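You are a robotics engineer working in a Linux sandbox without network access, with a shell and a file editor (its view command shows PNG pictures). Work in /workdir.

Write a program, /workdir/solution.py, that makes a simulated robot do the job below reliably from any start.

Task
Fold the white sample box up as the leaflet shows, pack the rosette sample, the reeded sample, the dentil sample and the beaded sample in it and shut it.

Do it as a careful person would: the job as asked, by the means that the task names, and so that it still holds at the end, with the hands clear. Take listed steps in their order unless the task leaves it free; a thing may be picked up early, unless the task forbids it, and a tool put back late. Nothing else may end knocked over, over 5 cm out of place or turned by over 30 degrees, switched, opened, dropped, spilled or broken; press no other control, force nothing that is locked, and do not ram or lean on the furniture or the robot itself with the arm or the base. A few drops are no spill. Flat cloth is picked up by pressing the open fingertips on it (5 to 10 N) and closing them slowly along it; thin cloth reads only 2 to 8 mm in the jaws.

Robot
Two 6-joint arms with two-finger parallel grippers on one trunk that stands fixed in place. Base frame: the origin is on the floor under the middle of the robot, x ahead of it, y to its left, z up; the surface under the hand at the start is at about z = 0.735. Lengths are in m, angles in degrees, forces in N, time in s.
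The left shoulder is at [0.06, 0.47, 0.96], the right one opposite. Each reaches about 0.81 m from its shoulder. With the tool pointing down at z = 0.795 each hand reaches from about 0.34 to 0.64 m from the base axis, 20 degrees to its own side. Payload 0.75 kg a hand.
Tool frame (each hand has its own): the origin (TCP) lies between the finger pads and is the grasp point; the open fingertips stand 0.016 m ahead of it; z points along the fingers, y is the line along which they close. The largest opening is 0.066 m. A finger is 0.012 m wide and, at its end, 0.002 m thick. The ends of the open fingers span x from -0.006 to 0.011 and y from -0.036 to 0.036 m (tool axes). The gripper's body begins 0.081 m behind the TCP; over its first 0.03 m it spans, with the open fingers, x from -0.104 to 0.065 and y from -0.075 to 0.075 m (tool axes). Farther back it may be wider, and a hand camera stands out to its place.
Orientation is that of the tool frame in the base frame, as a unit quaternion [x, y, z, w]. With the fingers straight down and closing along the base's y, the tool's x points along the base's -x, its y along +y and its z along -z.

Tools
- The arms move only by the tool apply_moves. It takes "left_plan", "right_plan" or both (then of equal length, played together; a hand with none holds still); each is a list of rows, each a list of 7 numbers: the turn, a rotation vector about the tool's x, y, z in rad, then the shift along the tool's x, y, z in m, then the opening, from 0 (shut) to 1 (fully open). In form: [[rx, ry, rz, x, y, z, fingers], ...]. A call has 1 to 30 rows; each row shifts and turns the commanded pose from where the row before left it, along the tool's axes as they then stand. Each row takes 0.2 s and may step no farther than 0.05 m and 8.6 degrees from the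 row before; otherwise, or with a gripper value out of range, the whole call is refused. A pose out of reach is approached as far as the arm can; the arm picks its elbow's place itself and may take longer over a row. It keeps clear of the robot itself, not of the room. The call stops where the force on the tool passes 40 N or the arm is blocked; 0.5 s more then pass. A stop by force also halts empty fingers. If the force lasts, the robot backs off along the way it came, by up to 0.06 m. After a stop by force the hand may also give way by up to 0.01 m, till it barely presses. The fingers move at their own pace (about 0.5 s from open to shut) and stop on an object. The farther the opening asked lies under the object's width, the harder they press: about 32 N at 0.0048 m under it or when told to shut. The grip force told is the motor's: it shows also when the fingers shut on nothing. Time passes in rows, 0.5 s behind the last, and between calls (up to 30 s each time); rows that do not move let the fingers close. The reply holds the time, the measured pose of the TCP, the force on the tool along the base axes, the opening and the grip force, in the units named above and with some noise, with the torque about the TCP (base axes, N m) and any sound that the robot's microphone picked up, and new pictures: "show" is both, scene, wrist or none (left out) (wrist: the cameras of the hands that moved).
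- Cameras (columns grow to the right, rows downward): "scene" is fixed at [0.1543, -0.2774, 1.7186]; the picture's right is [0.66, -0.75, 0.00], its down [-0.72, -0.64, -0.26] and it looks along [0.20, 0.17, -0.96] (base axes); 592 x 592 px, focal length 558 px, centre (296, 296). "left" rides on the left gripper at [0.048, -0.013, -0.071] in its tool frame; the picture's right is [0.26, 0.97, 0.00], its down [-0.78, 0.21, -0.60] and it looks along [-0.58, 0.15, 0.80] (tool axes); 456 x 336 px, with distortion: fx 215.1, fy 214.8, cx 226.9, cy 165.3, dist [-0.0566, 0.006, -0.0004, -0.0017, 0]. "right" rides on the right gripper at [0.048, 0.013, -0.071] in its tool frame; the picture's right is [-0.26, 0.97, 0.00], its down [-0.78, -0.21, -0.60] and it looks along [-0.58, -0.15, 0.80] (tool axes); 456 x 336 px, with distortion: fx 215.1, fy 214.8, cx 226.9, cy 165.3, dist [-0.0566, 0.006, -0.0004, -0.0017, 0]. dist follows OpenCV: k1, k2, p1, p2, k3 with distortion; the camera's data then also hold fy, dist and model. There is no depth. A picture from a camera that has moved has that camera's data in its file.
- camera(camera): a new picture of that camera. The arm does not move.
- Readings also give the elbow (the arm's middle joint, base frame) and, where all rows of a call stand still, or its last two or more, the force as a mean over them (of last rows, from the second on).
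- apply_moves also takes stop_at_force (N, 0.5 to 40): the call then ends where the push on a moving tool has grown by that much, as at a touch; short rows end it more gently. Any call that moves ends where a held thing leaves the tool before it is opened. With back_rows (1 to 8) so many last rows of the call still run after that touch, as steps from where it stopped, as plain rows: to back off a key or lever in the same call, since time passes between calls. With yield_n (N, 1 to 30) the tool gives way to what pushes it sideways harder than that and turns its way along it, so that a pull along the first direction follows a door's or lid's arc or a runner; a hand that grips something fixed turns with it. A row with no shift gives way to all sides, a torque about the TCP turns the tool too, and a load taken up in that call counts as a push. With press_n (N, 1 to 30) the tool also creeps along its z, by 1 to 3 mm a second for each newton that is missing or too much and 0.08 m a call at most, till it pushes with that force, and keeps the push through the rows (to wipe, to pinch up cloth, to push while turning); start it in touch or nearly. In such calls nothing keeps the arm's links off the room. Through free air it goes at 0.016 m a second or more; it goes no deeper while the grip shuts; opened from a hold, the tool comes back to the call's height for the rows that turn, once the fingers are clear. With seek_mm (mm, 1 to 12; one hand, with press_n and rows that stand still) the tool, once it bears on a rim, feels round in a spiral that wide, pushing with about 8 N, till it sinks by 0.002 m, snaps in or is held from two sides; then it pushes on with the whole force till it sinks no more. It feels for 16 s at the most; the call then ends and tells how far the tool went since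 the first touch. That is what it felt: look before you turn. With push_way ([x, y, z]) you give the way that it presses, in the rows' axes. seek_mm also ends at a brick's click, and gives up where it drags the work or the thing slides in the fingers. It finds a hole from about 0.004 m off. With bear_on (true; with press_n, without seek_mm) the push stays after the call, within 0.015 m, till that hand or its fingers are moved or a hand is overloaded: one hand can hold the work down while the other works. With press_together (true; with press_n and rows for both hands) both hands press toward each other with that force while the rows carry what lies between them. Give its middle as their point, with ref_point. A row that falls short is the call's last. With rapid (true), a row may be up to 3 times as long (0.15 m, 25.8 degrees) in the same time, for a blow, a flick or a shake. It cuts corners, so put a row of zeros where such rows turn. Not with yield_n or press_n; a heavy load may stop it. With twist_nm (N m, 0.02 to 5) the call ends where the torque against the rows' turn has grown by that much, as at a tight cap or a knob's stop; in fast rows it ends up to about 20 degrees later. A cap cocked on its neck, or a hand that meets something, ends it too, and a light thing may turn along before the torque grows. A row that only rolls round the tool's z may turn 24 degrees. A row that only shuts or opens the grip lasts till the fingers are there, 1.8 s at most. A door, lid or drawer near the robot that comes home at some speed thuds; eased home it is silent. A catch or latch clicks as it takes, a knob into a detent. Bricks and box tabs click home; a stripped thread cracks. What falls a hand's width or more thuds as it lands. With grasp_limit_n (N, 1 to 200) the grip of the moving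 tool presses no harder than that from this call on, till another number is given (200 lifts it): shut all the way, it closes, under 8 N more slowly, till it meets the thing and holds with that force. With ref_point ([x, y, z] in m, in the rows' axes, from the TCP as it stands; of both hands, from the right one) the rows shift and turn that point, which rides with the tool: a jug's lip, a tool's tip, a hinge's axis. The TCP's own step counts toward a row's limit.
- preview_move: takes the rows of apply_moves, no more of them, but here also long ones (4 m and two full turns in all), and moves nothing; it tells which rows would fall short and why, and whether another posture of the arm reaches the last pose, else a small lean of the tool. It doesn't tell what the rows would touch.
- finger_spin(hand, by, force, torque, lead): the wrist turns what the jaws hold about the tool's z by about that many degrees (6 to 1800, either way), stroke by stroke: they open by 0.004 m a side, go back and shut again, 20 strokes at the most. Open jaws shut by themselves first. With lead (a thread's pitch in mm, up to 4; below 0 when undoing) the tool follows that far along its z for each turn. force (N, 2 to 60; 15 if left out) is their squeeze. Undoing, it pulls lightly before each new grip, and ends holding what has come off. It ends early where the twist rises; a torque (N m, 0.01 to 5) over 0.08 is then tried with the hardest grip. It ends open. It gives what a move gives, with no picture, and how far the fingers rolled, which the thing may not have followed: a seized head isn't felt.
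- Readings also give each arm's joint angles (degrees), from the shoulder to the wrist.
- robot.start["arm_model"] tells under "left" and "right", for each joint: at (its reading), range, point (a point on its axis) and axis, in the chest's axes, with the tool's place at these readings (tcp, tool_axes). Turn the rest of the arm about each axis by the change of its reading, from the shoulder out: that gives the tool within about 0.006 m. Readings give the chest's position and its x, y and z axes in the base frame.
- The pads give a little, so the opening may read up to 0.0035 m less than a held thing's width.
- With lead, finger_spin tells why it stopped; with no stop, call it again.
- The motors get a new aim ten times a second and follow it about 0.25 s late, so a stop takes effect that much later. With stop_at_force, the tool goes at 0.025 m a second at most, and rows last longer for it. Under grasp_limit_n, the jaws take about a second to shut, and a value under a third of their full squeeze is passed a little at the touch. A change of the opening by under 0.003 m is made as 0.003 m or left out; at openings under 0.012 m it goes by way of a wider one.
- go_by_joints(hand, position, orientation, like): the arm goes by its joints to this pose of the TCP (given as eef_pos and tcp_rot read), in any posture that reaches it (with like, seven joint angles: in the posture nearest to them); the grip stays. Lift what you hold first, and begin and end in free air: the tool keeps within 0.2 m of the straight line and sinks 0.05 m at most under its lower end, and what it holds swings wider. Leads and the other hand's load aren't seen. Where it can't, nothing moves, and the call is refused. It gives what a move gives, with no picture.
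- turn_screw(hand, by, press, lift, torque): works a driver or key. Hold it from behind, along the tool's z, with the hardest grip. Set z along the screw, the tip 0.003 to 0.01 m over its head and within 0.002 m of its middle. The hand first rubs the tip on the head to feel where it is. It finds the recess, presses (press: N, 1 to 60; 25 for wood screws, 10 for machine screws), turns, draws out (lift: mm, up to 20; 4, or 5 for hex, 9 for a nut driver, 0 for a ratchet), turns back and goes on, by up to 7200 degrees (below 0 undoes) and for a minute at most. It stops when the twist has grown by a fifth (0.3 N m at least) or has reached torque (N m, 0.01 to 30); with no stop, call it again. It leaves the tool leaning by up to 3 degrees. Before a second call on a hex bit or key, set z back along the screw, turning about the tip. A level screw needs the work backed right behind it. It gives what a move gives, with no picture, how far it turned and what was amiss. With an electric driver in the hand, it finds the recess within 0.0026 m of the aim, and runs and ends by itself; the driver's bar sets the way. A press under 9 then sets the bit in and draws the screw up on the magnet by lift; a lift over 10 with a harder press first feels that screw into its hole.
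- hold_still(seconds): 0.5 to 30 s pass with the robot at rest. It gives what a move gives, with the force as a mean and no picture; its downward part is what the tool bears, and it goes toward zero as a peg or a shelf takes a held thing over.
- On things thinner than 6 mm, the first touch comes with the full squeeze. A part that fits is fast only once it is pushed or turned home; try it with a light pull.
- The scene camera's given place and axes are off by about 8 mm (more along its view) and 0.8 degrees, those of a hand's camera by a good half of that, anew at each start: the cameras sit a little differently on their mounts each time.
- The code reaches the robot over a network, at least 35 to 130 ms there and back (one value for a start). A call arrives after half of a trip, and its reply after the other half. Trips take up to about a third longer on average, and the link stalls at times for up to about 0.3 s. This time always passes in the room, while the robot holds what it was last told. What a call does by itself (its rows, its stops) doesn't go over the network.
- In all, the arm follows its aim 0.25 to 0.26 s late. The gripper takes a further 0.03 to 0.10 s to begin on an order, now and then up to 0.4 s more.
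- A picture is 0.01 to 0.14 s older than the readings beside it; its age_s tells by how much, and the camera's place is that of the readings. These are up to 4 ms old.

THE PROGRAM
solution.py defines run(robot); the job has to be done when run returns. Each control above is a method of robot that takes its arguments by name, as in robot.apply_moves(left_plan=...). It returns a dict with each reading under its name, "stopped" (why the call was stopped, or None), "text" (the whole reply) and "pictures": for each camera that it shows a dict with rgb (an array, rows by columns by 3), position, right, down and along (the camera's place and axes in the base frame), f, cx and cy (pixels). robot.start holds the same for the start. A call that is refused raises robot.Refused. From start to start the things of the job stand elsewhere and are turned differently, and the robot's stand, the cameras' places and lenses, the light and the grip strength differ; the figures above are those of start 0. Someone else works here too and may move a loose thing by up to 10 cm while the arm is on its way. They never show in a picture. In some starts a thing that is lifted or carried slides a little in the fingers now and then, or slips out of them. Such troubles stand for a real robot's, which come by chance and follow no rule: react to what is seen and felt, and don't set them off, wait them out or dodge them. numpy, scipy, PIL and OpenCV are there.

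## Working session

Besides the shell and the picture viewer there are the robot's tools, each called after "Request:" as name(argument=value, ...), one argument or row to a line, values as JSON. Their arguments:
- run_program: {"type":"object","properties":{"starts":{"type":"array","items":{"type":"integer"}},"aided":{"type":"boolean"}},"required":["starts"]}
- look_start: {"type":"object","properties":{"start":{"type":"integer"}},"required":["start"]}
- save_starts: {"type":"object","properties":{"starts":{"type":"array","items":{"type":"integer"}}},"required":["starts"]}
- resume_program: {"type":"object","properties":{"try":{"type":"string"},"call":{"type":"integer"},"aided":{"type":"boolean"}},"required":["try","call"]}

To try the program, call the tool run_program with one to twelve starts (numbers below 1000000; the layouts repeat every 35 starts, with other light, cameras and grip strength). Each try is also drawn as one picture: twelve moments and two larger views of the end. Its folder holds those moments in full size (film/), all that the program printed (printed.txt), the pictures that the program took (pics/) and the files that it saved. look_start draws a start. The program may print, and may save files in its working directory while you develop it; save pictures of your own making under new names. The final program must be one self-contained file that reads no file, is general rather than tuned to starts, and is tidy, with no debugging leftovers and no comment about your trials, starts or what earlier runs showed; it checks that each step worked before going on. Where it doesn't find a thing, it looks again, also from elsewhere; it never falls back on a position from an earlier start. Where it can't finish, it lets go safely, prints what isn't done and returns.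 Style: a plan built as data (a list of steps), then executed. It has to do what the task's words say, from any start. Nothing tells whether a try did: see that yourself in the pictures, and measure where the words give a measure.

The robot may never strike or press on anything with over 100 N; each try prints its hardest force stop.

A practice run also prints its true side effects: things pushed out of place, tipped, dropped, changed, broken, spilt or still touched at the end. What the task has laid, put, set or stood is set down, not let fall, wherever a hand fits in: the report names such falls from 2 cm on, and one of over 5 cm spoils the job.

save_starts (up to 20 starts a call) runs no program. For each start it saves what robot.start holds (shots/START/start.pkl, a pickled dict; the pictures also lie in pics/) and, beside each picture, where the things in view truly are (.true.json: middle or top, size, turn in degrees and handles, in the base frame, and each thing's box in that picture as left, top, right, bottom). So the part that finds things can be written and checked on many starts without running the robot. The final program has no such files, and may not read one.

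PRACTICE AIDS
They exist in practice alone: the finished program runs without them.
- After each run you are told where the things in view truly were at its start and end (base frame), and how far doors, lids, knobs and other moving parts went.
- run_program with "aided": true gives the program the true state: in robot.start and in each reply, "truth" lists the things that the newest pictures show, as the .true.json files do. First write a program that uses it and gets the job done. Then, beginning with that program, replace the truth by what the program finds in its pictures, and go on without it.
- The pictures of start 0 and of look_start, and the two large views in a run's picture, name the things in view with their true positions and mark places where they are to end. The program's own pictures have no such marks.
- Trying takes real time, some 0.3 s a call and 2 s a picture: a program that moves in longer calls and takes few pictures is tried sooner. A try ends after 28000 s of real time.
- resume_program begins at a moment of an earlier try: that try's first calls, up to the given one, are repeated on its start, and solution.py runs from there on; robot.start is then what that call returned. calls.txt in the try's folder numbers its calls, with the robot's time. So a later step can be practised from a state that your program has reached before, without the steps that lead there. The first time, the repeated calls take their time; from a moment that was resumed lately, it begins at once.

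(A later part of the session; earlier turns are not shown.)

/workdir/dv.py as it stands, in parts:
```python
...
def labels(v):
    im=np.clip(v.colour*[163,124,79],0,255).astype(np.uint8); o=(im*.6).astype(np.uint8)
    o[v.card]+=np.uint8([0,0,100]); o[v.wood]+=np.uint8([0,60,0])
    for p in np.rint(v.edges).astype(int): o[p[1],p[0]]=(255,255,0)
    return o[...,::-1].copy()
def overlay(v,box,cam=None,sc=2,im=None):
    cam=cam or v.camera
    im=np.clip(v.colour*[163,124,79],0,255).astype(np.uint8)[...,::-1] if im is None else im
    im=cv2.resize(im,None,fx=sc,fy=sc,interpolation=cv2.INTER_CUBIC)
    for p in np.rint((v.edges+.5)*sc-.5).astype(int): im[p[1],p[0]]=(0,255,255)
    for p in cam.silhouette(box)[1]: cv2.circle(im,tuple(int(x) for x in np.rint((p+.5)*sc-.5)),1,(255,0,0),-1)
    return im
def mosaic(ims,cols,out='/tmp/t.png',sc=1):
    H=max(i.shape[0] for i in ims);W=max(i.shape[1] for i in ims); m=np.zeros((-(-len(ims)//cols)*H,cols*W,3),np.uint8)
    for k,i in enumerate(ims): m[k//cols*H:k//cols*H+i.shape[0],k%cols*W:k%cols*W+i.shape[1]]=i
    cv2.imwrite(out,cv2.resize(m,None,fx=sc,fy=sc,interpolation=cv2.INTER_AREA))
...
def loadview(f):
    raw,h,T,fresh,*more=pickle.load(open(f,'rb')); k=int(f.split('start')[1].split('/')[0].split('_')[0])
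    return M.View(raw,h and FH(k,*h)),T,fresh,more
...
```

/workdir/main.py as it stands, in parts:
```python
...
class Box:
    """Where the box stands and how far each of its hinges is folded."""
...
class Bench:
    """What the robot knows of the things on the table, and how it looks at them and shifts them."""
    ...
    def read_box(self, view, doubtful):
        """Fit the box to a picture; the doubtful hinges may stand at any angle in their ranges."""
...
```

```bash
cd /workdir && for k in 3 6 8; do echo "--- $k"; awk '/^== 13/,0' runs/038_start$k/log.txt | cut -c1-190 | grep -A24 'roll_front>travel' | head -24; done; grep -c . runs/038_start*/log.txt; grep -h 'BAD' runs/038_start*/log.txt | head -30
```

```text
--- 3
401 roll_front>travel:329 R e[-0.3  1.7  1.5] F[-7 -6  6] op0.0/23 | 
402 roll_front>settle:310 R e[ 0.5  2.4 -0.5] F[-8 -4  6] op0.0/23 | 
403 roll_front>settle:310 R e[-0.  -0.7 -1.1] F[ 7  4 -9] op0.0/24 | 
404 roll_front:1252 R e[1.6 2.9 3.1] F[-1 -3 -8] op0.0/23 | fw=3 wt=45 iw=31
405 roll_front:1252 R e[ 0.7  0.9 -0.1] F[-7 -8  6] op2.0/0 | fw=4 wt=63 iw=44
406 roll_front:1252 R e[ 0.8 -2.  -2.5] F[ -8 -10   6] op34.7/0 | fw=1 wt=86 iw=50
407 roll_front:1252 R e[ 2.7 -2.5 -3.4] F[-9 -8  5] op40.9/0 | lfe=92 ls=84 wt=116 iw=48 rfe=92
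408 roll_front:1252 R e[ 3.2 -3.6 -2.2] F[-10 -11   4] op31.1/0 | lfe=90 fw=0 wt=114 iw=47 rfe=90 rs=84
409 roll_front:1252 R e[ 4.8 -4.5 -0.9] F[1 4 5] op18.8/0 | lfe=91 wt=117 iw=46 rfe=91
410 roll_front:1256 R e[ 6.1 -5.1  0.4] F[ -7 -12   4] op26.0/1 | fw=1 iw=45
411 roll_front:1258 R e[ 5.6 -0.8 -0.7] F[5 3 7] op25.5/0 | lfe=97 fw=0 wt=133 iw=47 rfe=97
412 roll_front:1259 R e[ 4.8 -0.7 -0.9] F[12 16 -2] op1.7/34 | lfe=91 wt=126 iw=56 rfe=90
413 roll_front:1261 | lfe=90 wt=125 rs=83
414 recover>let_go:1050 R e[ 4.6 -0.1  3.7] F[12 14 -6] op14.0/0 | lfe=91 ls=74 wt=127 iw=49 rfe=91 rs=74
415 recover>let_go:1051 R e[ 2.6 -0.3  3.7] F[-1 -1 -8] op13.7/0 | ls=72 iw=48 rs=72
416 recover>park>travel:329 R e[ 1.9 -1.2 -0.5] F[11  6  0] op65.8/0 | ls=71 iw=47 rs=71 @=0.353,-0.001,0
417 park>travel>lift:355 L e[-1.3  1.2 -2.2] F[-2  3 -8] op0.0/0 | wt=126 @=0.351,0.001,0
418 recover>park>travel:329 L e[-0.7 -0.1 -1.7] F[11 -7 -2] op63.8/0 | 
419 recover>park>travel:329 L e[-1.1  1.  -1.8] F[11 -7 -2] op63.8/0 | 
420 view_of>picture>travel:329 L e[-1.5  0.4 -1.9] F[-15   9  -3] op63.8/0 | 
421 look>view_of>picture:881 | 
  SEE 422 n207 a0.68 0.355,-0.002,-0.4  err[ 0.2 -0.4 -0.3]
423 stage>press>travel:329 L e[ 0.8  0.4 -0.2] F[-8 12  5] op0.0/26 | 
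424 roll_front>stage>press:342 L e[ 0.2 -0.2 -0. ] F[-7 12  6] op0.0/26 | 
--- 6
398 roll_front>travel:329 R e[-2.  -1.9  0.5] F[-8 -6  7] op0.0/26 | 
399 roll_front>settle:310 R e[ 0.8  0.8 -0.7] F[-8 -4  7] op0.0/26 | 
400 roll_front:1252 R e[3.2 2.2 0.7] F[ 0 -3 -7] op0.0/26 | fw=2 wt=7 iw=72
401 roll_front:1252 R e[ 1.9  2.  -2.1] F[-8 -8  6] op2.2/0 | fw=6 wt=11 iw=97
402 roll_front:1252 R e[ 2.3 -1.2 -4.3] F[ -8 -10   7] op34.7/0 | fw=2 wt=12 iw=125
403 roll_front:1252 R e[ 2.3 -0.9 -2.6] F[-8 -9  7] op40.6/0 | fw=0 wt=10 iw=139
404 roll_front:1252 R e[ 1.  -2.8 -5.1] F[-11 -13   3] op31.5/0 | wt=6 iw=78
405 roll_front:1252 R e[ 1.  -2.7 -5.6] F[4 6 3] op19.5/0 | 
406 roll_front:1256 R e[ 1.1  1.7 -0.5] F[-12 -16   2] op25.6/0 | rs=87 rfe=89
407 roll_front:1258 R e[-0.8  0.8 -5.9] F[2 2 8] op25.5/0 | rfe=88 @=0.357,-0.006,0
408 roll_front:1259 R e[-1.7  1.7 -5.2] F[12 17 -3] op1.9/33 | rfe=92 wt=5
409 roll_front:1261 | rs=86 rfe=91
410 recover>let_go:1050 R e[ 0.4  0.3 -0.6] F[10 14 -7] op14.0/0 | rfe=88
411 recover>let_go:1051 R e[ 0.2  0.4 -0.1] F[-1 -2 -8] op14.0/0 | 
412 recover>park>travel:329 R e[-0.4  2.8 -1.2] F[11  9 -1] op66.0/0 | 
413 park>travel>lift:355 L e[-3.  -0.9 -3.6] F[-2  2 -9] op0.0/0 | @=0.356,-0.004,0
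414 recover>park>travel:329 L e[ 2.1  2.  -1.6] F[12 -8 -2] op66.0/0 | 
415 recover>park>travel:329 L e[ 1.8  2.7 -1.7] F[12 -7 -1] op66.0/0 | 
416 view_of>picture>travel:329 L e[ 0.2  2.  -1.4] F[-14   9  -3] op66.0/0 | 
417 look>view_of>picture:881 | 
  SEE 418 n208 a0.68 0.350,-0.002,0.1  err[-0.1 -0.4  0.1]
419 stage>press>travel:329 L e[-1.6  0.9  0.5] F[-7 11  6] op0.0/0 | 
420 roll_front>stage>press:342 L e[-0.6 -1.3  0.7] F[-6  9  7] op0.0/0 | 
421 roll_front>stage>press:344 L e[-0.4 -1.  -0.3] F[-1  4 25] op0.0/0 | @=0.357,-0.004,0
--- 8
442 roll_front>travel:329 R e[-0.7 -0.1 -0.5] F[-9 -6  7] op0.0/26 | 
443 roll_front:1252 R e[-0.7  3.1  2.2] F[ -1  -2 -10] op0.0/26 | iw=70 wt=9 fw=4
444 roll_front:1252 R e[-2.1  2.4 -0.5] F[-6 -6  4] op2.2/0 | iw=95 wt=14 fw=5
445 roll_front:1252 R e[-1.6 -0.5 -2.1] F[-8 -9  8] op37.1/0 | iw=122 wt=16 fw=2
446 roll_front:1252 R e[-0.5 -0.1 -1.6] F[-12  -9   5] op43.2/0 | iw=138 wt=13 fw=0
447 roll_front:1252 R e[ 0.3 -3.8 -3.3] F[-11 -12   3] op31.0/0 | iw=76 wt=8
448 roll_front:1252 R e[ 1.2 -4.3 -3.2] F[1 2 4] op18.7/0 | @=0.357,-0.011,0
449 roll_front:1256 R e[ 1.2 -0.4  1.3] F[-11 -14   3] op25.9/0 | 
450 roll_front:1258 R e[-0.8 -1.  -5.3] F[-6 -7  5] op25.9/0 | 
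451 roll_front:1259 R e[-1.6  0.5 -3.2] F[13 17 -4] op1.8/34 | rfe=91 rs=84
452 roll_front:1261 | rs=83
453 recover>let_go:1050 R e[ 1.  -0.6 -0. ] F[ 8 10 -6] op13.7/0 | rfe=89
454 recover>let_go:1051 R e[1.5 0.1 0.4] F[-1 -2 -8] op13.7/0 | 
455 recover>park>travel:329 R e[ 0.4  2.  -0.4] F[11  8  0] op65.9/0 | 
456 park>travel>lift:355 L e[-2.7 -1.1 -2.5] F[-1  1 -9] op0.0/0 | @=0.356,-0.009,0
457 recover>park>travel:329 L e[-0.5  0.2 -1.6] F[11 -7 -2] op65.9/0 | 
458 recover>park>travel:329 L e[-0.8  0.6 -1.6] F[11 -7 -2] op65.9/0 | 
459 view_of>picture>travel:329 L e[ 1.4 -1.1 -0.1] F[-12   8  -3] op65.9/0 | 
460 look>view_of>picture:881 | 
  SEE 461 n294 a0.81 0.358,-0.010,-0.4  err[ 1.3 -0.9 -0.4]
462 stage>press>travel:329 L e[-0.7  1.8  2.4] F[-6 10  4] op0.0/0 | 
463 roll_front>stage>press:342 L e[-0.4 -0.3  0.7] F[-5  7  7] op0.0/0 | 
464 roll_front>stage>press:344 L e[ 1.1 -1.3 -0.1] F[-7 10 25] op0.0/0 | @=0.357,-0.010,0
465 view_of>picture>travel:329 R e[-0.3 -1.3  2.3] F[-11  -6   1] op65.9/0 | 
runs/038_start3/log.txt:456
runs/038_start6/log.txt:451
runs/038_start8/log.txt:494
  SEE 428 n128 a0.49 0.344,-0.050,-0.3  err[-11.7 -46.9  -0.2] BAD
  SEE 431 n139 a0.47 0.342,-0.050,-0.4  err[-14.1 -46.8  -0.3] BAD
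  SEE 434 n140 a0.52 0.344,-0.051,-0.4  err[-12.1 -47.6  -0.3] BAD
  SEE 449 n132 a0.52 0.343,-0.048,-0.5  err[-12.2 -47.4  -0.4] BAD
  SEE 452 n172 a0.48 0.365,-0.049,-0.2  err[ 10.1 -47.5  -0.1] BAD
  SEE 455 n140 a0.41 0.355,-0.049,-0.4  err[ -0.3 -47.   -0.4] BAD
  SEE 224 n238 a0.78 0.329,-0.023,-86.7 left side=82 err[ 0.4 -7.2  1.3 -6.3] BAD
  SEE 230 n265 a0.97 0.327,-0.024,-86.9  err[ 0.5 -6.2  1.1] BAD
  SEE 249 n314 a0.83 0.328,-0.020,-87.6 right side=81 err[ 1.6 -1.9  0.4 -6.4] BAD
  SEE 255 n247 a0.82 0.327,-0.023,-86.7  err[ 0.4 -6.   1.3] BAD
  SEE 304 n207 a0.65 0.353,-0.007,0.0  err[0.2 0.2 0. ] BAD
  SEE 384 n205 a0.71 0.354,-0.005,0.4 inner wall=31 err[  2.2  -0.7   0.4 -31.9] BAD
  SEE 424 n108 a0.38 0.352,0.003,0.2  err[0.3 4.8 0.2] BAD
  SEE 427 n158 a0.49 0.353,-0.003,0.4  err[ 1.2 -1.2  0.4] BAD
  SEE 430 n148 a0.48 0.356,-0.001,1.2  err[4.3 1.1 1.2] BAD
  SEE 444 n139 a0.43 0.348,0.003,-0.5  err[-1.4  3.5 -0.5] BAD
  SEE 447 n146 a0.49 0.353,-0.002,0.7  err[ 3.3 -0.7  0.7] BAD
  SEE 450 n144 a0.47 0.355,-0.000,1.1  err[5.1 0.8 1.1] BAD
  SEE 428 n250 a0.97 0.358,-0.011,-0.4 inner wall=31 err[  0.9   0.3  -0.4 -29.8] BAD
  SEE 467 n179 a0.59 0.358,-0.009,-0.2  err[ 0.8  1.7 -0.2] BAD
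  SEE 470 n217 a0.63 0.358,-0.010,-0.2  err[ 1.   1.1 -0.2] BAD
  SEE 473 n188 a0.60 0.359,-0.010,-0.1  err[ 1.2  1.2 -0.1] BAD
  SEE 487 n177 a0.58 0.358,-0.008,-0.3  err[ 1.3  2.4 -0.3] BAD
  SEE 490 n219 a0.63 0.358,-0.009,-0.2  err[ 1.3  1.9 -0.2] BAD
  SEE 493 n178 a0.59 0.358,-0.009,-0.2  err[ 1.4  1.  -0.2] BAD
```

View /workdir/runs/038_start6/film.png

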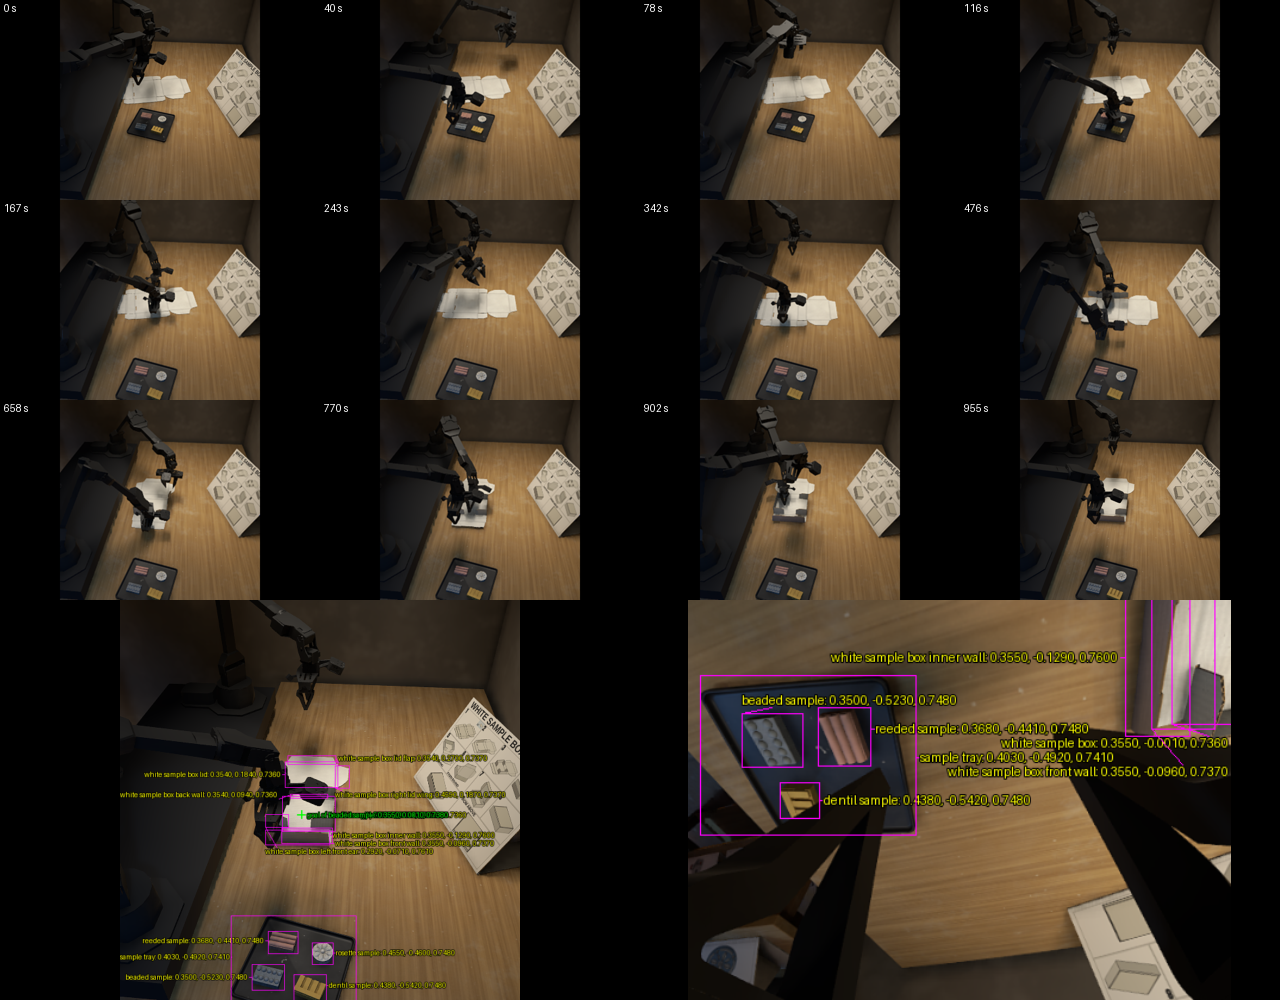

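```bash
cd /workdir && cat src/c_vision.py
```

```text
# ------------------------------------------------------------------------------------ vision

def sample(image, pixels):
    """Values of an image at the nearest pixels; 0 outside it."""
    x, y = np.rint(pixels).astype(int).T
    inside = (x >= 0) & (y >= 0) & (x < image.shape[1]) & (y < image.shape[0])
    return (image[y * inside, x * inside].T * inside).T


@dataclass(frozen=True)
class Camera:
    place: np.ndarray
    axes: np.ndarray            # columns: right, down, along
    focal: np.ndarray
    centre: np.ndarray
    size: tuple                 # rows, columns
    dist: tuple = (0.0,) * 5

    def nudged(self, change):
        """Shifted and turned a little, in the base frame's axes."""
        return replace(self, place=self.place + change[:3], axes=turned(change[3:6]) @ self.axes)

    def project(self, points):
        local = (points - self.place) @ self.axes
        x, y = np.clip(local[..., :2] / np.maximum(local[..., 2:], 0.001), -3, 3).T
        k1, k2, p1, p2, k3 = self.dist
        r = np.minimum(x * x + y * y, 4)
        swell = 1 + r * (k1 + r * (k2 + r * k3))
        return np.array([x * swell + 2 * p1 * x * y + p2 * (r + 2 * x * x),
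                         y * swell + p1 * (r + 2 * y * y) + 2 * p2 * x * y]).T * self.focal + self.centre

    def cover(self, points):
        """Mask of the pixels that the box covers, from the points round its panels."""
        mask = np.zeros(self.size, np.uint8)
        pixels = np.rint(self.project(points) * 16).astype(np.int32)
        for panel in range(len(PANELS)):
            cv2.fillPoly(mask, [pixels[RIM_PANEL == panel]], 1, shift=4)
        return mask

    def silhouette(self, box):
        """Which rim points stand against the background, their pixels and their outward normals."""
        points, ways = box.rim(self.place)
        pixels = self.project(points)
        along = self.project(points + ways * 0.001) - pixels
        normals = along[:, ::-1] * [-1, 1] / (np.linalg.norm(along, axis=1, keepdims=True) + 1e-9)
        free = 1 - self.cover(points)
        chosen = np.nonzero(sample(free, pixels + 2 * normals) & sample(free, pixels + 4 * normals))[0]
        return chosen, pixels[chosen], normals[chosen]


class View:
    """A picture, with its pixels told apart as card or wood."""

    def __init__(self, picture, hand=None):
        rgb = cv2.GaussianBlur(np.asarray(picture["rgb"], np.float32), (0, 0), 0.8) + 2
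        self.hand = hand
        self.told = Camera(np.array(picture["position"]),
                           Rotation.from_matrix(np.array([picture[k] for k in ("right", "down", "along")]).T).as_matrix(),
                           np.array([picture["f"], picture.get("fy", picture["f"])]),
                           np.array([picture["cx"], picture["cy"]]) - 0.5,
                           rgb.shape[:2], tuple(picture.get("dist", Camera.dist)))
        self.joints = hand and hand.joints()
        self.colour = np.float32(rgb / self.wood_colour(rgb))
        red, _, blue = np.moveaxis(self.colour, 2, 0)
        paleness = np.log(blue / red)
        sheen = self.local_mean(paleness, (np.abs(paleness) < 0.32) & (red > 0.3))
        self.card = (paleness > np.maximum(0.25, sheen + 0.18)) & (blue > 0.6)
        self.wood = (np.abs(paleness - sheen) < 0.16) & (red > 0.3)
        self.edges, self.normals = self.find_edges(blue - red)

    @staticmethod
    def wood_colour(rgb):
        """The table is the broad warm thing in every picture."""
        pixels = rgb[::3, ::3].reshape(-1, 3)
        pixels = pixels[pixels[:, 0] > 0.45 * np.percentile(pixels[:, 0], 90)]
        ratio = pixels[:, 2] / pixels[:, 0]
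        return np.median(pixels[ratio < np.percentile(ratio, 15) * 1.2], axis=0)

    @staticmethod
    def local_mean(values, mask):
        total, count = (cv2.GaussianBlur(np.float32(part), (0, 0), 20) for part in (values * mask, mask))
        return total / (count + 0.03)

    def find_edges(self, pale):
        """Points where card meets wood, finer than a pixel, with their normals toward the wood."""
        slope = np.dstack([cv2.Sobel(pale, cv2.CV_32F, *order) / 8 for order in ((1, 0), (0, 1))])
        steep = np.linalg.norm(slope, axis=2)
        y, x = np.nonzero(steep[3:-3, 3:-3] > 0.04) + np.array([[3], [3]])
        points, normals = np.column_stack([x, y]), -slope[y, x] / steep[y, x, None]
        before, here, after = (ndimage.map_coordinates(steep, (points + d * normals).T[::-1], order=1)
                               for d in (-1, 0, 1))
        points = points + normals * (0.5 * (before - after) / np.minimum(before - 2 * here + after, -1e-6))[:, None]
        keep = ((here >= before) & (here > after) & sample(self.card, points - 2 * normals)
                & (sample(self.wood, points + 2.5 * normals) | sample(self.wood, points + 4 * normals)))
        return points[keep], normals[keep]

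    def calibrated(self, true_arm, mount):
        """The camera's true place, given the true arm and the camera's own error on its mount."""
        (read, read_axes), (true, true_axes) = (arm.forward(self.joints)[:2] for arm in (self.hand.arm, true_arm))
        turn = true_axes @ read_axes.T
        camera = replace(self.told, place=true + turn @ (self.told.place - read), axes=turn @ self.told.axes)
        return camera.nudged(np.append(true_axes @ mount[:3], true_axes @ mount[3:]))

    @property
    def camera(self):
        return self.calibrated(self.hand.true, self.hand.mount) if self.hand else self.told


def against_wood(view, inside):
    """A vote for an outline that has a mask within it and wood round it."""
    return lambda inner, outer: (sample(inside, inner) & sample(view.wood, outer)) - 0.7 * sample(view.wood, inner)


def search(view, vote, points, outward, middle, spans, strides):
    """The pose on a grid at which an outline gets the best votes, and its score."""
    xs, ys, yaws = (m + np.arange(-span, span + stride / 2, stride)
                    for m, span, stride in zip(middle, (spans[0], *spans), (strides[0], *strides)))
    grid, camera, scores = np.array([(x, y, 0) for x in xs for y in ys]), view.camera, []
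    for yaw in yaws:
        inner, outer = (camera.project((grid[:, None] + (points + d * outward) @ yawed(yaw).T).reshape(-1, 3))
                        for d in (-1, 1))
        scores.append(vote(inner, outer).reshape(len(grid), -1).mean(axis=1))
    scores = np.array(scores)
    turns, cells = np.nonzero(scores >= scores.max() - 0.02)
    poses, best = np.column_stack([grid[cells, :2], yaws[turns]]), scores[turns, cells].argmax()
    close = (np.abs(poses - poses[best]) < 4.5 * np.array([strides[0], *strides])).all(axis=1)
    return poses[close].mean(axis=0), scores.max()


def search_box(view, box, spans, strides):
    """Look for the box, folded as it is, round where it was."""
    above = Camera(5 * UP, np.diag([1.0, -1, -1]), np.full(2, 2000.0), np.full(2, 200.0), (400, 400))
    model = box.placed((0, 0, 0))
    chosen, _, normals = above.silhouette(model)
    pick = np.linspace(0, len(chosen) - 1, 90).astype(int)
    outward = np.column_stack([normals[pick] * [1, -1], np.zeros(len(pick))]) * max(0.006, strides[0])
    pose, score = search(view, against_wood(view, view.card), model.rim(above.place)[0][chosen[pick]], outward,
                         box.pose, spans, strides)
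    return box.placed(pose), score


def search_shape(view, vote, size, rounded, middle, span, stride):
    """Look for the top of a block or a disc, first coarsely, then finely."""
    if rounded:
        outward = np.array([heading(a) for a in range(0, 360, 10)])
        points = outward * size[0] / 2
    else:
        corners = np.array([(1, -1), (1, 1), (-1, 1), (-1, -1)]) * size[:2] / 2
        points, ways = (np.pad(part, ((0, 0), (0, 1))) for part in dotted(corners, size[0] / 12))
        points, outward = points - ways * (points * ways).sum(axis=1, keepdims=True) * 0.25, np.cross(ways, UP)
    points = points + UP * (TABLE + size[2])
    pose, _ = search(view, vote, points, outward * stride, (*middle[:2], 0),
                     (span, 0 if rounded else 90), (stride, 10))
    return search(view, vote, points, outward * stride * 0.45, pose,
                  (1.4 * stride, 0 if rounded else 12), (stride / 5, 1.5))


def find_tray(view, middle, span):
    dark = (view.colour[..., 0] < 0.9) & ~view.wood
    return search_shape(view, against_wood(view, dark), TRAY, False, middle, span, 0.012)


def find_sample(view, name, middle, span):
    """A sample has its own tint, and is brighter than what lies round it or else tinted otherwise."""
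    kind = SAMPLES[name]
    red, green, blue = np.moveaxis(np.log(cv2.medianBlur(view.colour, 5)), 2, 0)
    off_tint = np.hypot((green - red - kind.tint[0]) / 0.09, (blue - red - kind.tint[1]) / 0.2)
    brightness = np.maximum(red, green)
    likeness, likely = brightness - 0.4 * np.minimum(off_tint, 3), (off_tint < 1.5) & (brightness > -0.8)

    def vote(inner, outer):
        return sample(likely, inner) * np.tanh((sample(likeness, inner) - sample(likeness, outer)) / 0.35)

    return search_shape(view, vote, kind.size + UP * TRAY_FLOOR, kind.rounded, middle, span, 0.006)


Fit = namedtuple("Fit", "box camera information matched agreement")


def fit_box(view, box, hinges=(), camera_slack=(0.0004, 0.002), box_slack=(0.02, 5.0), reach=8.0):
    """Pull the box's silhouette onto the picture's edges: its pose, some hinges and the camera give way."""
    slack = np.array([camera_slack[0]] * 3 + [camera_slack[1]] * 3 + [box_slack[0]] * 2 + [box_slack[1]]
                     + [8.0] * len(hinges))
    told, state = view.camera, np.zeros(len(slack))

    def unpack(state):
        change = state * slack
        angles = {name: box[name] + angle for name, angle in zip(hinges, change[9:])}
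        return told.nudged(change), box.placed(box.pose + change[6:9]).folded(angles)

    def misses(state):
        camera, moved = unpack(state)
        return ((camera.project(moved.rim(camera.place)[0][chosen]) - targets) * normals).sum(axis=1)

    for within in np.geomspace(reach, 1.0, 9):
        camera, moved = unpack(state)
        chosen, pixels, normals = camera.silhouette(moved)
        weight = 2 * within + 3
        gaps, nearest = cKDTree(np.hstack([view.edges, view.normals * weight])).query(np.hstack([pixels, normals * weight]))
        near = gaps < 2 * within + 1
        if near.sum() < 20:
            return Fit(box, told, None, 0, 0.0)
        chosen, normals, targets = chosen[near], normals[near], view.edges[nearest[near]]
        miss = misses(state)
        jacobian = np.column_stack([(misses(state + step) - miss) / 0.001 for step in np.eye(len(state)) * 0.001])
        weighted = jacobian.T / (2 * (miss ** 2 + (within / 2) ** 2)) / 4
        information = weighted @ jacobian
        state = state - np.linalg.solve(information + np.eye(len(state)), weighted @ miss + state)
    camera, moved = unpack(state)
    _, pixels, normals = camera.silhouette(moved)
    wrong = sample(view.wood, pixels - 3 * normals) & sample(camera.cover(moved.rim(camera.place)[0]), pixels - 5 * normals)
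    wrong = wrong | sample(view.card, pixels + 3 * normals) & sample(view.card, pixels - 3 * normals)
    matched = int((np.abs(miss) < 1).sum())
    return Fit(moved, camera, information / np.outer(slack, slack), matched, matched / (matched + wrong.sum() + 1))


def scan_hinge(view, box, hinge, angles):
    """The box with that angle of a hinge whose silhouette the picture bears out best."""
    camera, edges = view.camera, cKDTree(np.hstack([view.edges, view.normals * 5]))

    def support(candidate):
        _, pixels, normals = camera.silhouette(candidate)
        gaps = edges.query(np.hstack([pixels, normals * 5]), distance_upper_bound=4)[0]
        return np.maximum(0, 1 - gaps / 4).sum() - 0.5 * sample(view.wood, pixels - 2 * normals).sum()

    return max((box.folded({hinge: angle}) for angle in (box[hinge], *angles)), key=support)
```

```bash
cd /workdir && cat mock2.py; cat src/d_calib.py | head -120
```

```text
import sys,pickle,json,traceback,numpy as np
from scipy.spatial import cKDTree
import main as M
from dv import truth0
from mock import BODY,FING,NF
from kin import Arm,qof,R
def cloud(arm,q,op):
    p,Rm=arm.fk(q); F=FING+[0,op/2,0]; return p+np.vstack([F,F*[1,-1,1],BODY])@Rm.T
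class Mock:
    class Refused(Exception): pass
    def __init__(s,k):
        s.start=pickle.load(open(f'/workdir/shots/{k}/start.pkl','rb')); s.o=dict(s.start); s.arm={h:Arm(s.start,h) for h in('left','right')}
        s.q={h:qof(s.start,h) for h in s.arm}; s.cloud={h:cloud(s.arm[h],s.q[h],.066) for h in s.arm}; s.n=0; s.t=0; s.pics=0; s.seen=set()
        s.o['stopped']=None; s.o['text']=''
    def apply_moves(s,**kw):
        s.o=dict(s.o); s.n+=1; worst={}; plans={h:kw[h+'_plan'] for h in s.arm if kw.get(h+'_plan')}; P={h:s.arm[h].fk(s.q[h]) for h in plans}
        N=len(list(plans.values())[0]); assert N<=30; s.t+=.2*N+.5
        for i in range(N):
            for h,rows in plans.items():
                r=rows[i]; assert np.linalg.norm(r[3:6])<=.05 and np.linalg.norm(r[:3])<=np.radians(8.6) and 0<=r[6]<=1
                p,Rm=P[h]; P[h]=p,Rm=p+Rm@r[3:6],Rm@R.from_rotvec(r[:3]).as_matrix(); s.q[h],e=s.arm[h].ik(p,Rm,s.q[h])
                s.cloud[h]=C=cloud(s.arm[h],s.q[h],r[6]*.066); other=s.cloud['left' if h=='right' else 'right']
                d={'slab':np.maximum(C[:,0]-.18,C[:,2]-.833).min(),'table':C[NF:,2].min()-.735,'hands':cKDTree(other).query(C)[0].min()-.008,'leaflet':.61+.012-C[:,0].max(),
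                   'limit':np.degrees(min((s.q[h]-s.arm[h].lim[:,0]).min(),(s.arm[h].lim[:,1]-s.q[h]).min()))/1e3+.006}
                if s.job.box['left side']>50: d['body-box']=cKDTree(s.job.box.rim(p)[0]).query(C[NF:])[0].min()
                for k,v in d.items(): worst[k]=min(v,worst.get(k,1))
                s.o[h+'_eef_pos']=list(p); s.o[h+'_opening']=r[6]*.066; s.o[h+'_joint angles']=list(np.insert(np.degrees(s.q[h]),2,0)); s.o[h+'_finger_force']=10
        bad={k:round(v*1e3)-6*(k=='limit') for k,v in worst.items() if v<.012}
        if bad:
            fr=[f for f in traceback.extract_stack() if f.filename.endswith('main.py') and f.name not in('play','move','attempt','run')]
            key=(tuple(f.lineno for f in fr),tuple(bad))
            if key not in s.seen: s.seen.add(key); print(' ',s.name,list(plans),bad,[f'{f.name}:{f.lineno}' for f in fr][-3:])
        return s.o
    def go_by_joints(s,hand,like,position,**k):
        s.q[hand]=np.radians(np.delete(like,2)); s.o=dict(s.o); s.o[hand+'_joint angles']=like; s.o[hand+'_eef_pos']=position; s.cloud[hand]=cloud(s.arm[hand],s.q[hand],.066); return s.o
    def hold_still(s,seconds): s.n+=1; s.t+=seconds; return s.o
class J(M.Job):
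    def picture(s,hand,way=None):
        if way: hand.travel(way,s.headroom)
        s.rig.robot.pics+=1
    def scene(s): return None
    def find_blank(s): t=T['white sample box']; s.box=M.Box(*t['centre'][:2],t['yaw'])
    def calibrate(s,n):
        for h in(s.left,s.right):
            s.park()
            for w in s.postures(h,n): s.picture(h,w)
        s.park()
    def read_box(s,view,doubtful): return M.Fit(s.box,None,None,200,1)
    def check_grip(s,*a): pass
def ft(view,middle,span): return (job.tray if job.tray is not None else np.r_[T['sample tray']['centre'][:2],T['sample tray']['yaw']]),1
def fs(view,name,middle,span):
    t=T[name+' sample']; return np.r_[np.array(t['centre'][:2])-T['sample tray']['centre'][:2]+job.tray[:2],t['yaw']],1
M.find_tray,M.find_sample=ft,fs; M.SLACK=M.DROOP=np.zeros(6); M.SLACK_GAIN=0; M.STIFFNESS=1e9
for k in map(int,sys.argv[1].split(',')):
    T=truth0(k); r=Mock(k); job=r.job=J(r); job.rig.clicks=2
    if 'sample tray' not in T or len([n for n in T if n.endswith('sample')])<4: T={**truth0(12),**T}
    for step in M.PLAN[:int(sys.argv[2]) if sys.argv[2:] else None]:
        r.name=step.name
        try: getattr(job,step.action.__name__)(*step.arguments)
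        except M.Trouble as e: print('  TROUBLE',step.name,e,[f'{f.name}:{f.lineno}' for f in traceback.extract_tb(e.__traceback__)][1:5])
    print(k,'calls',r.n,'pics',r.pics,'t',round(r.t))


class Calibration:
    """Finds the errors of the arms and the cameras' seats from pictures of the flat blank."""

    # How large a hand's unknowns may be: joint zeros, shift and tilt of the foot, the same of the camera.
    SPREAD = np.repeat([0.03, 0.03, 0.003, 0.007, 0.004, 0.007], 3)

    def __init__(self, hands):
        self.hands, self.errors, self.shots, self.poses = hands, np.zeros(36), [], []

    def begin(self, box):
        """Start a series of pictures during which the blank lies still."""
        self.poses.append(box.pose)

    def add(self, view):
        box = Box(*self.poses[-1])
        box = search_box(view, box, (0.066, 9), (0.006, 3))[0]
        fit = fit_box(view, box, camera_slack=(0.01, 0.05), box_slack=(1e-5, 1e-3), reach=10)
        if fit.matched < 100 or fit.agreement < 0.8:
            return False
        spread = np.linalg.inv(4 * fit.information[:6, :6] + np.eye(6)) + np.diag([0.0003] * 3 + [0.0006] * 3) ** 2
        self.shots.append((view, fit, np.linalg.cholesky(np.linalg.inv(spread)).T, len(self.poses) - 1))
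        return True

    def unpack(self, state):
        """The true arm and the camera's error for each hand, and the blank's pose in each series."""
        errors = state[:36].reshape(2, 18) * self.SPREAD
        return ({hand: (hand.arm.corrected(error), error[12:]) for hand, error in zip(self.hands, errors)},
                state[36:].reshape(-1, 3))

    def misses(self, state):
        (arms, poses), rows = self.unpack(state), [state[:36]]
        for view, fit, weight, series in self.shots:
            camera, box = view.calibrated(*arms[view.hand]), Box(*poses[series])
            turn = yawed(box.yaw - fit.box.yaw)
            seen = box.at(0, 0) + turn @ (fit.camera.place - fit.box.at(0, 0))
            rows.append(weight @ np.append(seen - camera.place, rotvec(turn @ fit.camera.axes @ camera.axes.T)))
        return np.concatenate(rows)

    def solve(self):
        """Set the hands' errors; returns the blank and how badly each picture fits."""
        state = np.concatenate([self.errors, *self.poses])
        jacobian = approx_fprime(state, self.misses, 1e-5)
        for _ in range(4):
            state = state - np.linalg.lstsq(jacobian, self.misses(state), rcond=None)[0]
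        arms, poses = self.unpack(state)
        for hand in self.hands:
            hand.true, hand.mount = arms[hand]
        self.errors, self.poses = state[:36], list(poses)
        return Box(*poses[-1]), (self.misses(state)[36:].reshape(-1, 6) ** 2).sum(axis=1)
```

```bash
cd /workdir && for k in 3 6 8; do echo "--- $k"; grep -E 'SEE|==|CAL|gauge|foot|STOP|TRAY' runs/038_start$k/log.txt | cut -c1-150 | awk '/== 11/{exit} {print}'; done
```

```text
--- 3
== 0 find the blank and calibrate the arms call 0 t0 real0
  gauge [ 4.5 -4.4 -0.9]
  CAL [ 5.  5.  2.  1.  0. 15.  1.  1.  0.  1.  1.  1.] [455.5  93.6 -20.9]
   left [ 0.6 -0.3 -0.3 -0.  -1.9 -1.5] foot [-0.2  1.5  0.9] [0.1 0.4] cam [-2.3  3.1  5.2] [-0.4  0.4  0.1] sag [-0.03, 0.19, -0.08, 0.13, -0.04, -0
   right [-0.6  0.2 -0.5  0.5  0.8 -0. ] foot [ 0.2 -1.5 -0.3] [ 0.  -0.1] cam [ 1.4  6.2 -8.7] [-0.2  0.2 -0.1] sag [-0.07, 0.03, -0.12, 0.07, -0.06,
== 1 draw the tray aside call 45 t104 real117
  TRAY 46 [ 487.3 -258.5  -63.9] s0.94 [-0.7 -1.5]
  TRAY 49 [ 489.5 -262.5  -66. ] s0.94 [ 1.5 -5.5]
  TRAY 52 [ 488.3 -263.1  -66.4] s0.94 [ 0.3 -6.1]
  TRAY 60 [ 401.2 -498.3  -66.4] s0.92 [-1.8 -6.3]
== 2 lay the blank between the arms call 60 t128 real142
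  SEE 64 n339 a0.99 0.455,0.093,-20.9  err[-1.  -0.7  0. ]
  SEE 75 n321 a0.96 0.366,-0.006,-20.0  err[-2.1  0.   1. ]
  SEE 92 n353 a0.98 0.357,-0.004,-65.5  err[-1.8  1.   0.5]
  SEE 107 n315 a0.98 0.319,0.030,-88.1  err[-1.8  0.7  0.9]
  gauge [ 3.9 -3.  -0.1]
  CAL [ 3.  9.  1.  5.  2. 21.  2.  1.  1.  1.  2.  3.  1.  1.  2.  2.  4.  4.  1.  1.  2.  1.  1.  3.] [319.9  31.  -88.1]
   left [ 0.5 -0.3 -0.3 -0.  -1.9 -1.6] foot [-0.2  1.2 -0.3] [0.1 0.4] cam [-2.1  3.4  4.4] [-0.4  0.4  0.1] sag [0.1, 0.11, -0.09, -0.06, -0.16, 0.1
   right [-0.6  0.1 -0.5  0.5  0.8 -0. ] foot [ 0.2 -1.2 -0.5] [-0.1 -0.1] cam [ 1.4  6.2 -8.7] [-0.2  0.2 -0.1] sag [-0.15, 0.24, -0.12, 0.25, -0.0, 
== 3 start the left side call 149 t319 real348
  SEE 152 n314 a0.99 0.320,0.031,-88.1  err[-0.3  0.1  0. ]
  SEE 155 n306 a0.96 0.319,0.031,-88.1 left side=1 err[-0.5 -0.2  0.   0.5]
  SEE 167 n295 a0.97 0.317,0.030,-89.5 left side=17 err[-0.8 -0.  -0.4 -0.1]
== 4 start the right side call 167 t353 real385
  SEE 171 n262 a0.93 0.318,0.030,-89.6  err[-0.2  0.5 -0.5]
  SEE 183 n264 a0.95 0.321,-0.023,-90.5  err[-0.3 -0.2 -0.4]
  SEE 186 n268 a0.89 0.320,-0.023,-90.5 right side=0 err[-0.5 -0.1 -0.4 -0.2]
  SEE 202 n255 a0.87 0.321,-0.021,-90.6 right side=18 err[-0.1  0.5 -0.5  0.5]
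== 5 fold up the left side call 202 t414 real449
  SEE 206 n258 a0.94 0.321,-0.020,-90.6  err[ 0.   0.6 -0.5]
  SEE 212 n256 a0.90 0.321,-0.020,-90.6 left side=18 err[-1.  -0.2 -0.6  0.4]
  SEE 229 n301 a0.86 0.322,-0.024,-90.3 left side=85 err[-0.9 -3.  -0.2  0.3]
== 6 fold up the right side call 229 t470 real516
  SEE 235 n283 a0.98 0.320,-0.026,-90.1  err[-0.8 -3.   0. ]
  SEE 241 n248 a0.87 0.321,-0.023,-90.9 right side=17 err[-0.4  1.1 -0.8 -1.4]
  SEE 256 n302 a0.84 0.321,-0.022,-91.1 right side=83 err[-0.4  2.3 -1.1 -2.1]
== 7 fold in the right front ear call 256 t529 real582
  SEE 262 n320 a0.97 0.319,-0.024,-90.2  err[-1.4 -3.2 -0.1]
  SEE 278 n277 a0.94 0.353,-0.009,-0.5  err[-1.3 -0.3 -0.4]
  SEE 285 n264 a0.92 0.354,-0.010,-0.4  err[-0.9  0.1 -0.3]
== 8 fold in the left front ear call 293 t616 real676
  SEE 296 n259 a0.92 0.354,-0.010,-0.4  err[-0.9 -0.  -0.3]
== 9 fold in the right back ear call 304 t652 real724
  SEE 310 n281 a0.97 0.353,-0.009,-0.4  err[-1.6  0.3 -0.3]
  SEE 318 n257 a0.93 0.355,-0.008,-0.1  err[-0.6 -0.7 -0. ]
== 10 fold in the left back ear call 330 t712 real810
  SEE 333 n238 a0.92 0.355,-0.007,-0.2  err[-0.6 -0.4 -0.1]
--- 6
== 0 find the blank and calibrate the arms call 0 t0 real0
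  gauge [-5.2  2.  -0.3]
  CAL [2. 1. 2. 0. 2. 4. 0. 3. 2. 1. 3. 1.] [281.8 164.  -77.3]
   left [ 0.2 -0.1 -0.1 -0.7  1.5  0. ] foot [-0.1  1.2  0.5] [0.1 0.2] cam [-4.3  6.1  3.1] [ 0.2 -0.1 -0. ] sag [-0.08, -0.08, 0.29, 0.01, -0.04, -0
   right [-0.7 -0.5 -0.5  2.6  2.   0.1] foot [ 0.1 -1.2 -0.3] [0.2 0.8] cam [ 0.8 -3.4  0.7] [-0.2  0.   0. ] sag [-0.01, 0.12, -0.1, 0.11, 0.01, -0.
== 1 draw the tray aside call 44 t102 real118
  TRAY 45 [ 379.5 -143.5  -12.4] s0.81 [3.5 5.5]
  TRAY 48 [ 371.6 -148.6  -11.8] s1.00 [-4.4  0.4]
  TRAY 51 [ 372.  -149.8  -12. ] s1.00 [-4.  -0.8]
  TRAY 59 [ 400.  -492.8  -13.8] s0.96 [-3.  -0.8]
== 2 lay the blank between the arms call 59 t128 real144
  SEE 63 n329 a0.98 0.282,0.164,-77.3  err[-0.2  0.   0. ]
  SEE 73 n329 a0.99 0.319,0.035,-78.5  err[ 0.3 -0.7  0.7]
  SEE 90 n325 a0.98 0.319,0.032,-86.0  err[-0.3  0.   0.3]
  gauge [-5.4  2.2  0. ]
  CAL [1. 1. 2. 1. 2. 6. 2. 4. 2. 1. 3. 2. 1. 0. 1. 2. 2. 1. 2. 2. 2. 1. 3. 1.] [319.6  32.2 -86. ]
   left [ 0.2 -0.1 -0.1 -0.7  1.5  0. ] foot [-0.1  1.3  0. ] [0.1 0.1] cam [-4.3  6.2  2.9] [ 0.2 -0.1 -0. ] sag [-0.09, -0.17, 0.36, -0.15, -0.06, 0
   right [-0.7 -0.6 -0.5  2.6  2.   0.1] foot [ 0.1 -1.3 -0.4] [0.2 0.8] cam [ 0.9 -3.5  0.8] [-0.2  0.   0. ] sag [-0.08, 0.11, -0.11, -0.16, -0.04, 
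== 3 start the left side call 131 t275 real300
  SEE 134 n329 a0.99 0.320,0.032,-86.0  err[-0.1 -0.3 -0. ]
  SEE 137 n367 a0.98 0.320,0.032,-86.0 left side=1 err[ 0.2 -0.1  0.   0.6]
  SEE 153 n355 a0.99 0.319,0.032,-86.3 left side=18 err[ 0.9 -0.7 -0.4  0.1]
== 4 start the right side call 153 t311 real351
  SEE 157 n300 a0.98 0.319,0.032,-86.4  err[ 0.9 -0.  -0.4]
  SEE 167 n315 a0.98 0.322,-0.027,-86.1  err[ 0.6  0.1 -0.1]
  SEE 170 n350 a0.99 0.322,-0.027,-86.1 right side=1 err[ 0.3 -0.1 -0.1  0.4]
  SEE 186 n353 a0.98 0.326,-0.020,-87.8 right side=4 err[ 0.3 -0.4  0.2  1.7]
  SEE 199 n332 a0.98 0.328,-0.017,-88.1 right side=19 err[-0.  -0.6 -0.1  0.3]
== 5 fold up the left side call 199 t395 real440
  SEE 203 n289 a0.99 0.328,-0.017,-88.1  err[ 0.1 -0.5 -0.1]
  SEE 210 n331 a0.99 0.328,-0.017,-88.1 left side=18 err[ 0.5 -1.2 -0.1  0.3]
  SEE 224 n238 a0.78 0.329,-0.023,-86.7 left side=82 err[ 0.4 -7.2  1.3 -6.3] BAD
== 6 fold up the right side call 224 t448 real507
  SEE 230 n265 a0.97 0.327,-0.024,-86.9  err[ 0.5 -6.2  1.1] BAD
  SEE 238 n298 a0.96 0.327,-0.018,-88.0 right side=19 err[ 0.9 -0.3 -0.1  0. ]
  SEE 249 n314 a0.83 0.328,-0.020,-87.6 right side=81 err[ 1.6 -1.9  0.4 -6.4] BAD
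== 7 fold in the right front ear call 249 t504 real571
  SEE 255 n247 a0.82 0.327,-0.023,-86.7  err[ 0.4 -6.   1.3] BAD
  SEE 269 n252 a0.77 0.353,-0.007,-0.2  err[ 0.1 -0.6 -0.2]
  SEE 275 n212 a0.70 0.354,-0.008,-0.2  err[ 1.2 -0.3 -0.2]
== 8 fold in the left front ear call 287 t590 real666
  SEE 290 n230 a0.70 0.354,-0.008,-0.2  err[ 0.8 -0.4 -0.2]
== 9 fold in the right back ear call 298 t627 real720
  SEE 304 n207 a0.65 0.353,-0.007,0.0  err[0.2 0.2 0. ] BAD
  SEE 307 n263 a0.79 0.352,-0.007,-0.0  err[-0.4 -0.4 -0. ]
  SEE 313 n257 a0.79 0.353,-0.007,0.1  err[ 0.4 -0.9  0.1]
== 10 fold in the left back ear call 322 t684 real805
  SEE 325 n257 a0.78 0.353,-0.006,0.2  err[ 0.2 -0.5  0.2]
--- 8
== 0 find the blank and calibrate the arms call 0 t0 real0
  gauge [ 1.7 -0.8 -0. ]
  CAL [2. 1. 1. 0. 1. 1. 0. 0. 1. 1. 1. 1.] [414.7 264.2 -42. ]
   left [ 1.6 -0.5 -0.1 -4.4 -0.5  5.2] foot [-0.2 -3.1  0.4] [0.4 0.6] cam [ 3.5 -1.8 -4.4] [ 0.  -0.5 -0.3] sag [0.03, 0.12, -0.01, 0.03, 0.11, 0.12
   right [ 0.5 -0.3  0.2 -2.6  0.3  0.9] foot [0.2 3.1 1.5] [-0.4  0.2] cam [-3.2  4.  -1. ] [ 0.2 -0.1  0. ] sag [0.03, -0.01, -0.04, -0.19, 0.08, 0.
== 1 draw the tray aside call 44 t95 real111
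  TRAY 45 [ 438.8 -111.   -18.1] s0.31 [-4.2 13. ]
  TRAY 48 [ 442.6 -125.6   69. ] s0.90 [-0.4 -1.6]
  TRAY 51 [ 442.6 -127.6   68.8] s0.90 [-0.4 -3.6]
  TRAY 60 [ 406.  -488.   -21.5] s0.36 [1. 5.]
  TRAY 63 [ 401.5 -495.4   69.1] s0.67 [-3.5 -2.4]
== 2 lay the blank between the arms call 63 t125 real144
  SEE 67 n325 a0.98 0.415,0.264,-42.1  err[-0.1  0.2 -0. ]
  SEE 77 n352 a0.98 0.353,0.025,-40.7  err[-1.8  0.5 -0.7]
  SEE 99 n318 a0.99 0.345,0.015,-64.3  err[-1.6  0.5 -0.3]
  SEE 119 n335 a0.98 0.337,0.019,-76.1  err[-1.5  0.6 -0.1]
  SEE 135 n304 a0.98 0.326,0.026,-82.6  err[-1.2  0.7 -0.5]
  SEE 154 n294 a0.98 0.320,0.029,-85.1  err[-1.5  0.6 -0.1]
  gauge [ 0.5 -0.4 -0. ]
  CAL [3. 0. 3. 1. 2. 2. 0. 1. 2. 2. 2. 2. 2. 1. 3. 2. 3. 1. 0. 2. 1. 2. 3. 2.] [320.5  28.6 -85. ]
   left [ 1.5 -0.5 -0.1 -4.4 -0.5  5.3] foot [-0.2 -3.   0.2] [0.4 0.6] cam [ 3.6 -1.8 -4.3] [ 0.  -0.5 -0.3] sag [-0.12, 0.29, -0.05, 0.2, 0.02, -0.2
   right [ 0.5 -0.4  0.1 -2.6  0.4  0.9] foot [0.2 3.  1. ] [-0.4  0.2] cam [-3.4  3.9 -0.5] [ 0.2 -0.1  0. ] sag [0.16, -0.14, 0.48, -0.02, -0.16, 0.
== 3 start the left side call 197 t383 real423
  SEE 200 n299 a0.99 0.320,0.029,-85.1  err[-0.   0.3 -0. ]
  SEE 203 n363 a0.98 0.320,0.029,-85.1 left side=1 err[-0.   0.4 -0.   0.2]
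  SEE 219 n352 a0.98 0.322,0.026,-85.0 left side=18 err[ 0.6 -0.1  0.   0.1]
== 4 start the right side call 219 t420 real468
  SEE 223 n281 a0.98 0.322,0.026,-84.9  err[ 0.3 -0.3  0.1]
  SEE 235 n278 a0.97 0.319,-0.027,-85.4  err[ 0.1  0.1 -0.4]
  SEE 238 n305 a0.97 0.319,-0.027,-85.4 right side=1 err[ 0.3  0.3 -0.4  0.2]
  SEE 250 n299 a0.98 0.320,-0.025,-85.6 right side=18 err[-0.3 -0.1 -0.6  0.1]
== 5 fold up the left side call 250 t476 real532
  SEE 254 n278 a0.97 0.320,-0.024,-85.6  err[-0.4  0.  -0.6]
  SEE 261 n326 a0.98 0.322,-0.023,-85.7 left side=18 err[ 0.1  0.3 -0.7  0.5]
  SEE 274 n294 a0.90 0.322,-0.027,-84.9 left side=85 err[ 0.5 -3.1  0.1 -1.9]
== 6 fold up the right side call 274 t528 real592
  SEE 280 n233 a0.97 0.321,-0.029,-84.6  err[ 0.9 -4.3  0.4]
  SEE 287 n274 a0.97 0.322,-0.025,-85.6 right side=18 err[ 0.1 -0.6 -0.6  0.8]
  SEE 301 n194 a0.78 0.321,-0.025,-85.6 right side=82 err[-0.  -0.2 -0.6 -2.4]
== 7 fold in the right front ear call 301 t586 real658
  SEE 307 n225 a0.88 0.322,-0.029,-84.6  err[ 0.2 -4.1  0.4]
  SEE 318 n350 a0.97 0.356,-0.009,-0.9  err[ 1.  -0.   0.1]
  SEE 325 n257 a0.95 0.356,-0.011,-1.0  err[ 0.8 -0.2 -0. ]
== 8 fold in the left front ear call 335 t670 real767
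  SEE 338 n273 a0.96 0.357,-0.011,-1.0  err[ 1.2 -0.1  0.1]
== 9 fold in the right back ear call 350 t710 real828
  SEE 356 n210 a0.95 0.356,-0.010,-0.8  err[ 0.3 -0.1  0.3]
  SEE 364 n335 a0.97 0.358,-0.008,-0.6  err[ 1.4 -0.  -0.6]
== 10 fold in the left back ear call 373 t765 real903
  SEE 376 n331 a0.98 0.358,-0.008,-0.5  err[ 0.4 -0.3 -0.4]
```

```bash
cd /workdir && cat > t9.py <<'EOF'
from dv import *
ims=[]
for a in sys.argv[1:]:
    r,n=a.split(':'); f=glob.glob(f'runs/{r}*/views/{int(n):04d}_box.pkl')[0]
    v,T,fresh,(bx,doubt)=loadview(f); b=M.Bench.__new__(M.Bench); b.box=M.Box(*bx[0],bx[1])
    fit=b.read_box(v,doubt); print(a,fit.matched,round(fit.agreement,2),fit.box.pose,{k:round(fit.box[k]) for k in doubt},{n:x['now'] for n,x in T.items() if 'now' in x and abs(x['now']-fit.box[n])>4})
    ims+=[overlay(v,fit.box,fit.camera,sc=1.5),cv2.resize(labels(v),None,fx=1.5,fy=1.5)]
mosaic(ims,2)
EOF
python3 t9.py 038_start6:230 038_start6:275 038_start8:280
```

```text
038_start6:230 265 0.97 [  0.327  -0.024 -86.878] {} {'left side': 88.3, 'left back ear': -16.7, 'left front ear': -16.7}
038_start6:275 212 0.7 [ 0.354 -0.008 -0.221] {} {'right side': 87.3, 'right back ear': -13.9, 'left side': 88.3, 'right front ear': -13.8, 'left back ear': -16.7, 'left front ear': -16.7}
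038_start8:280 233 0.97 [  0.321  -0.029 -84.643] {} {}
```

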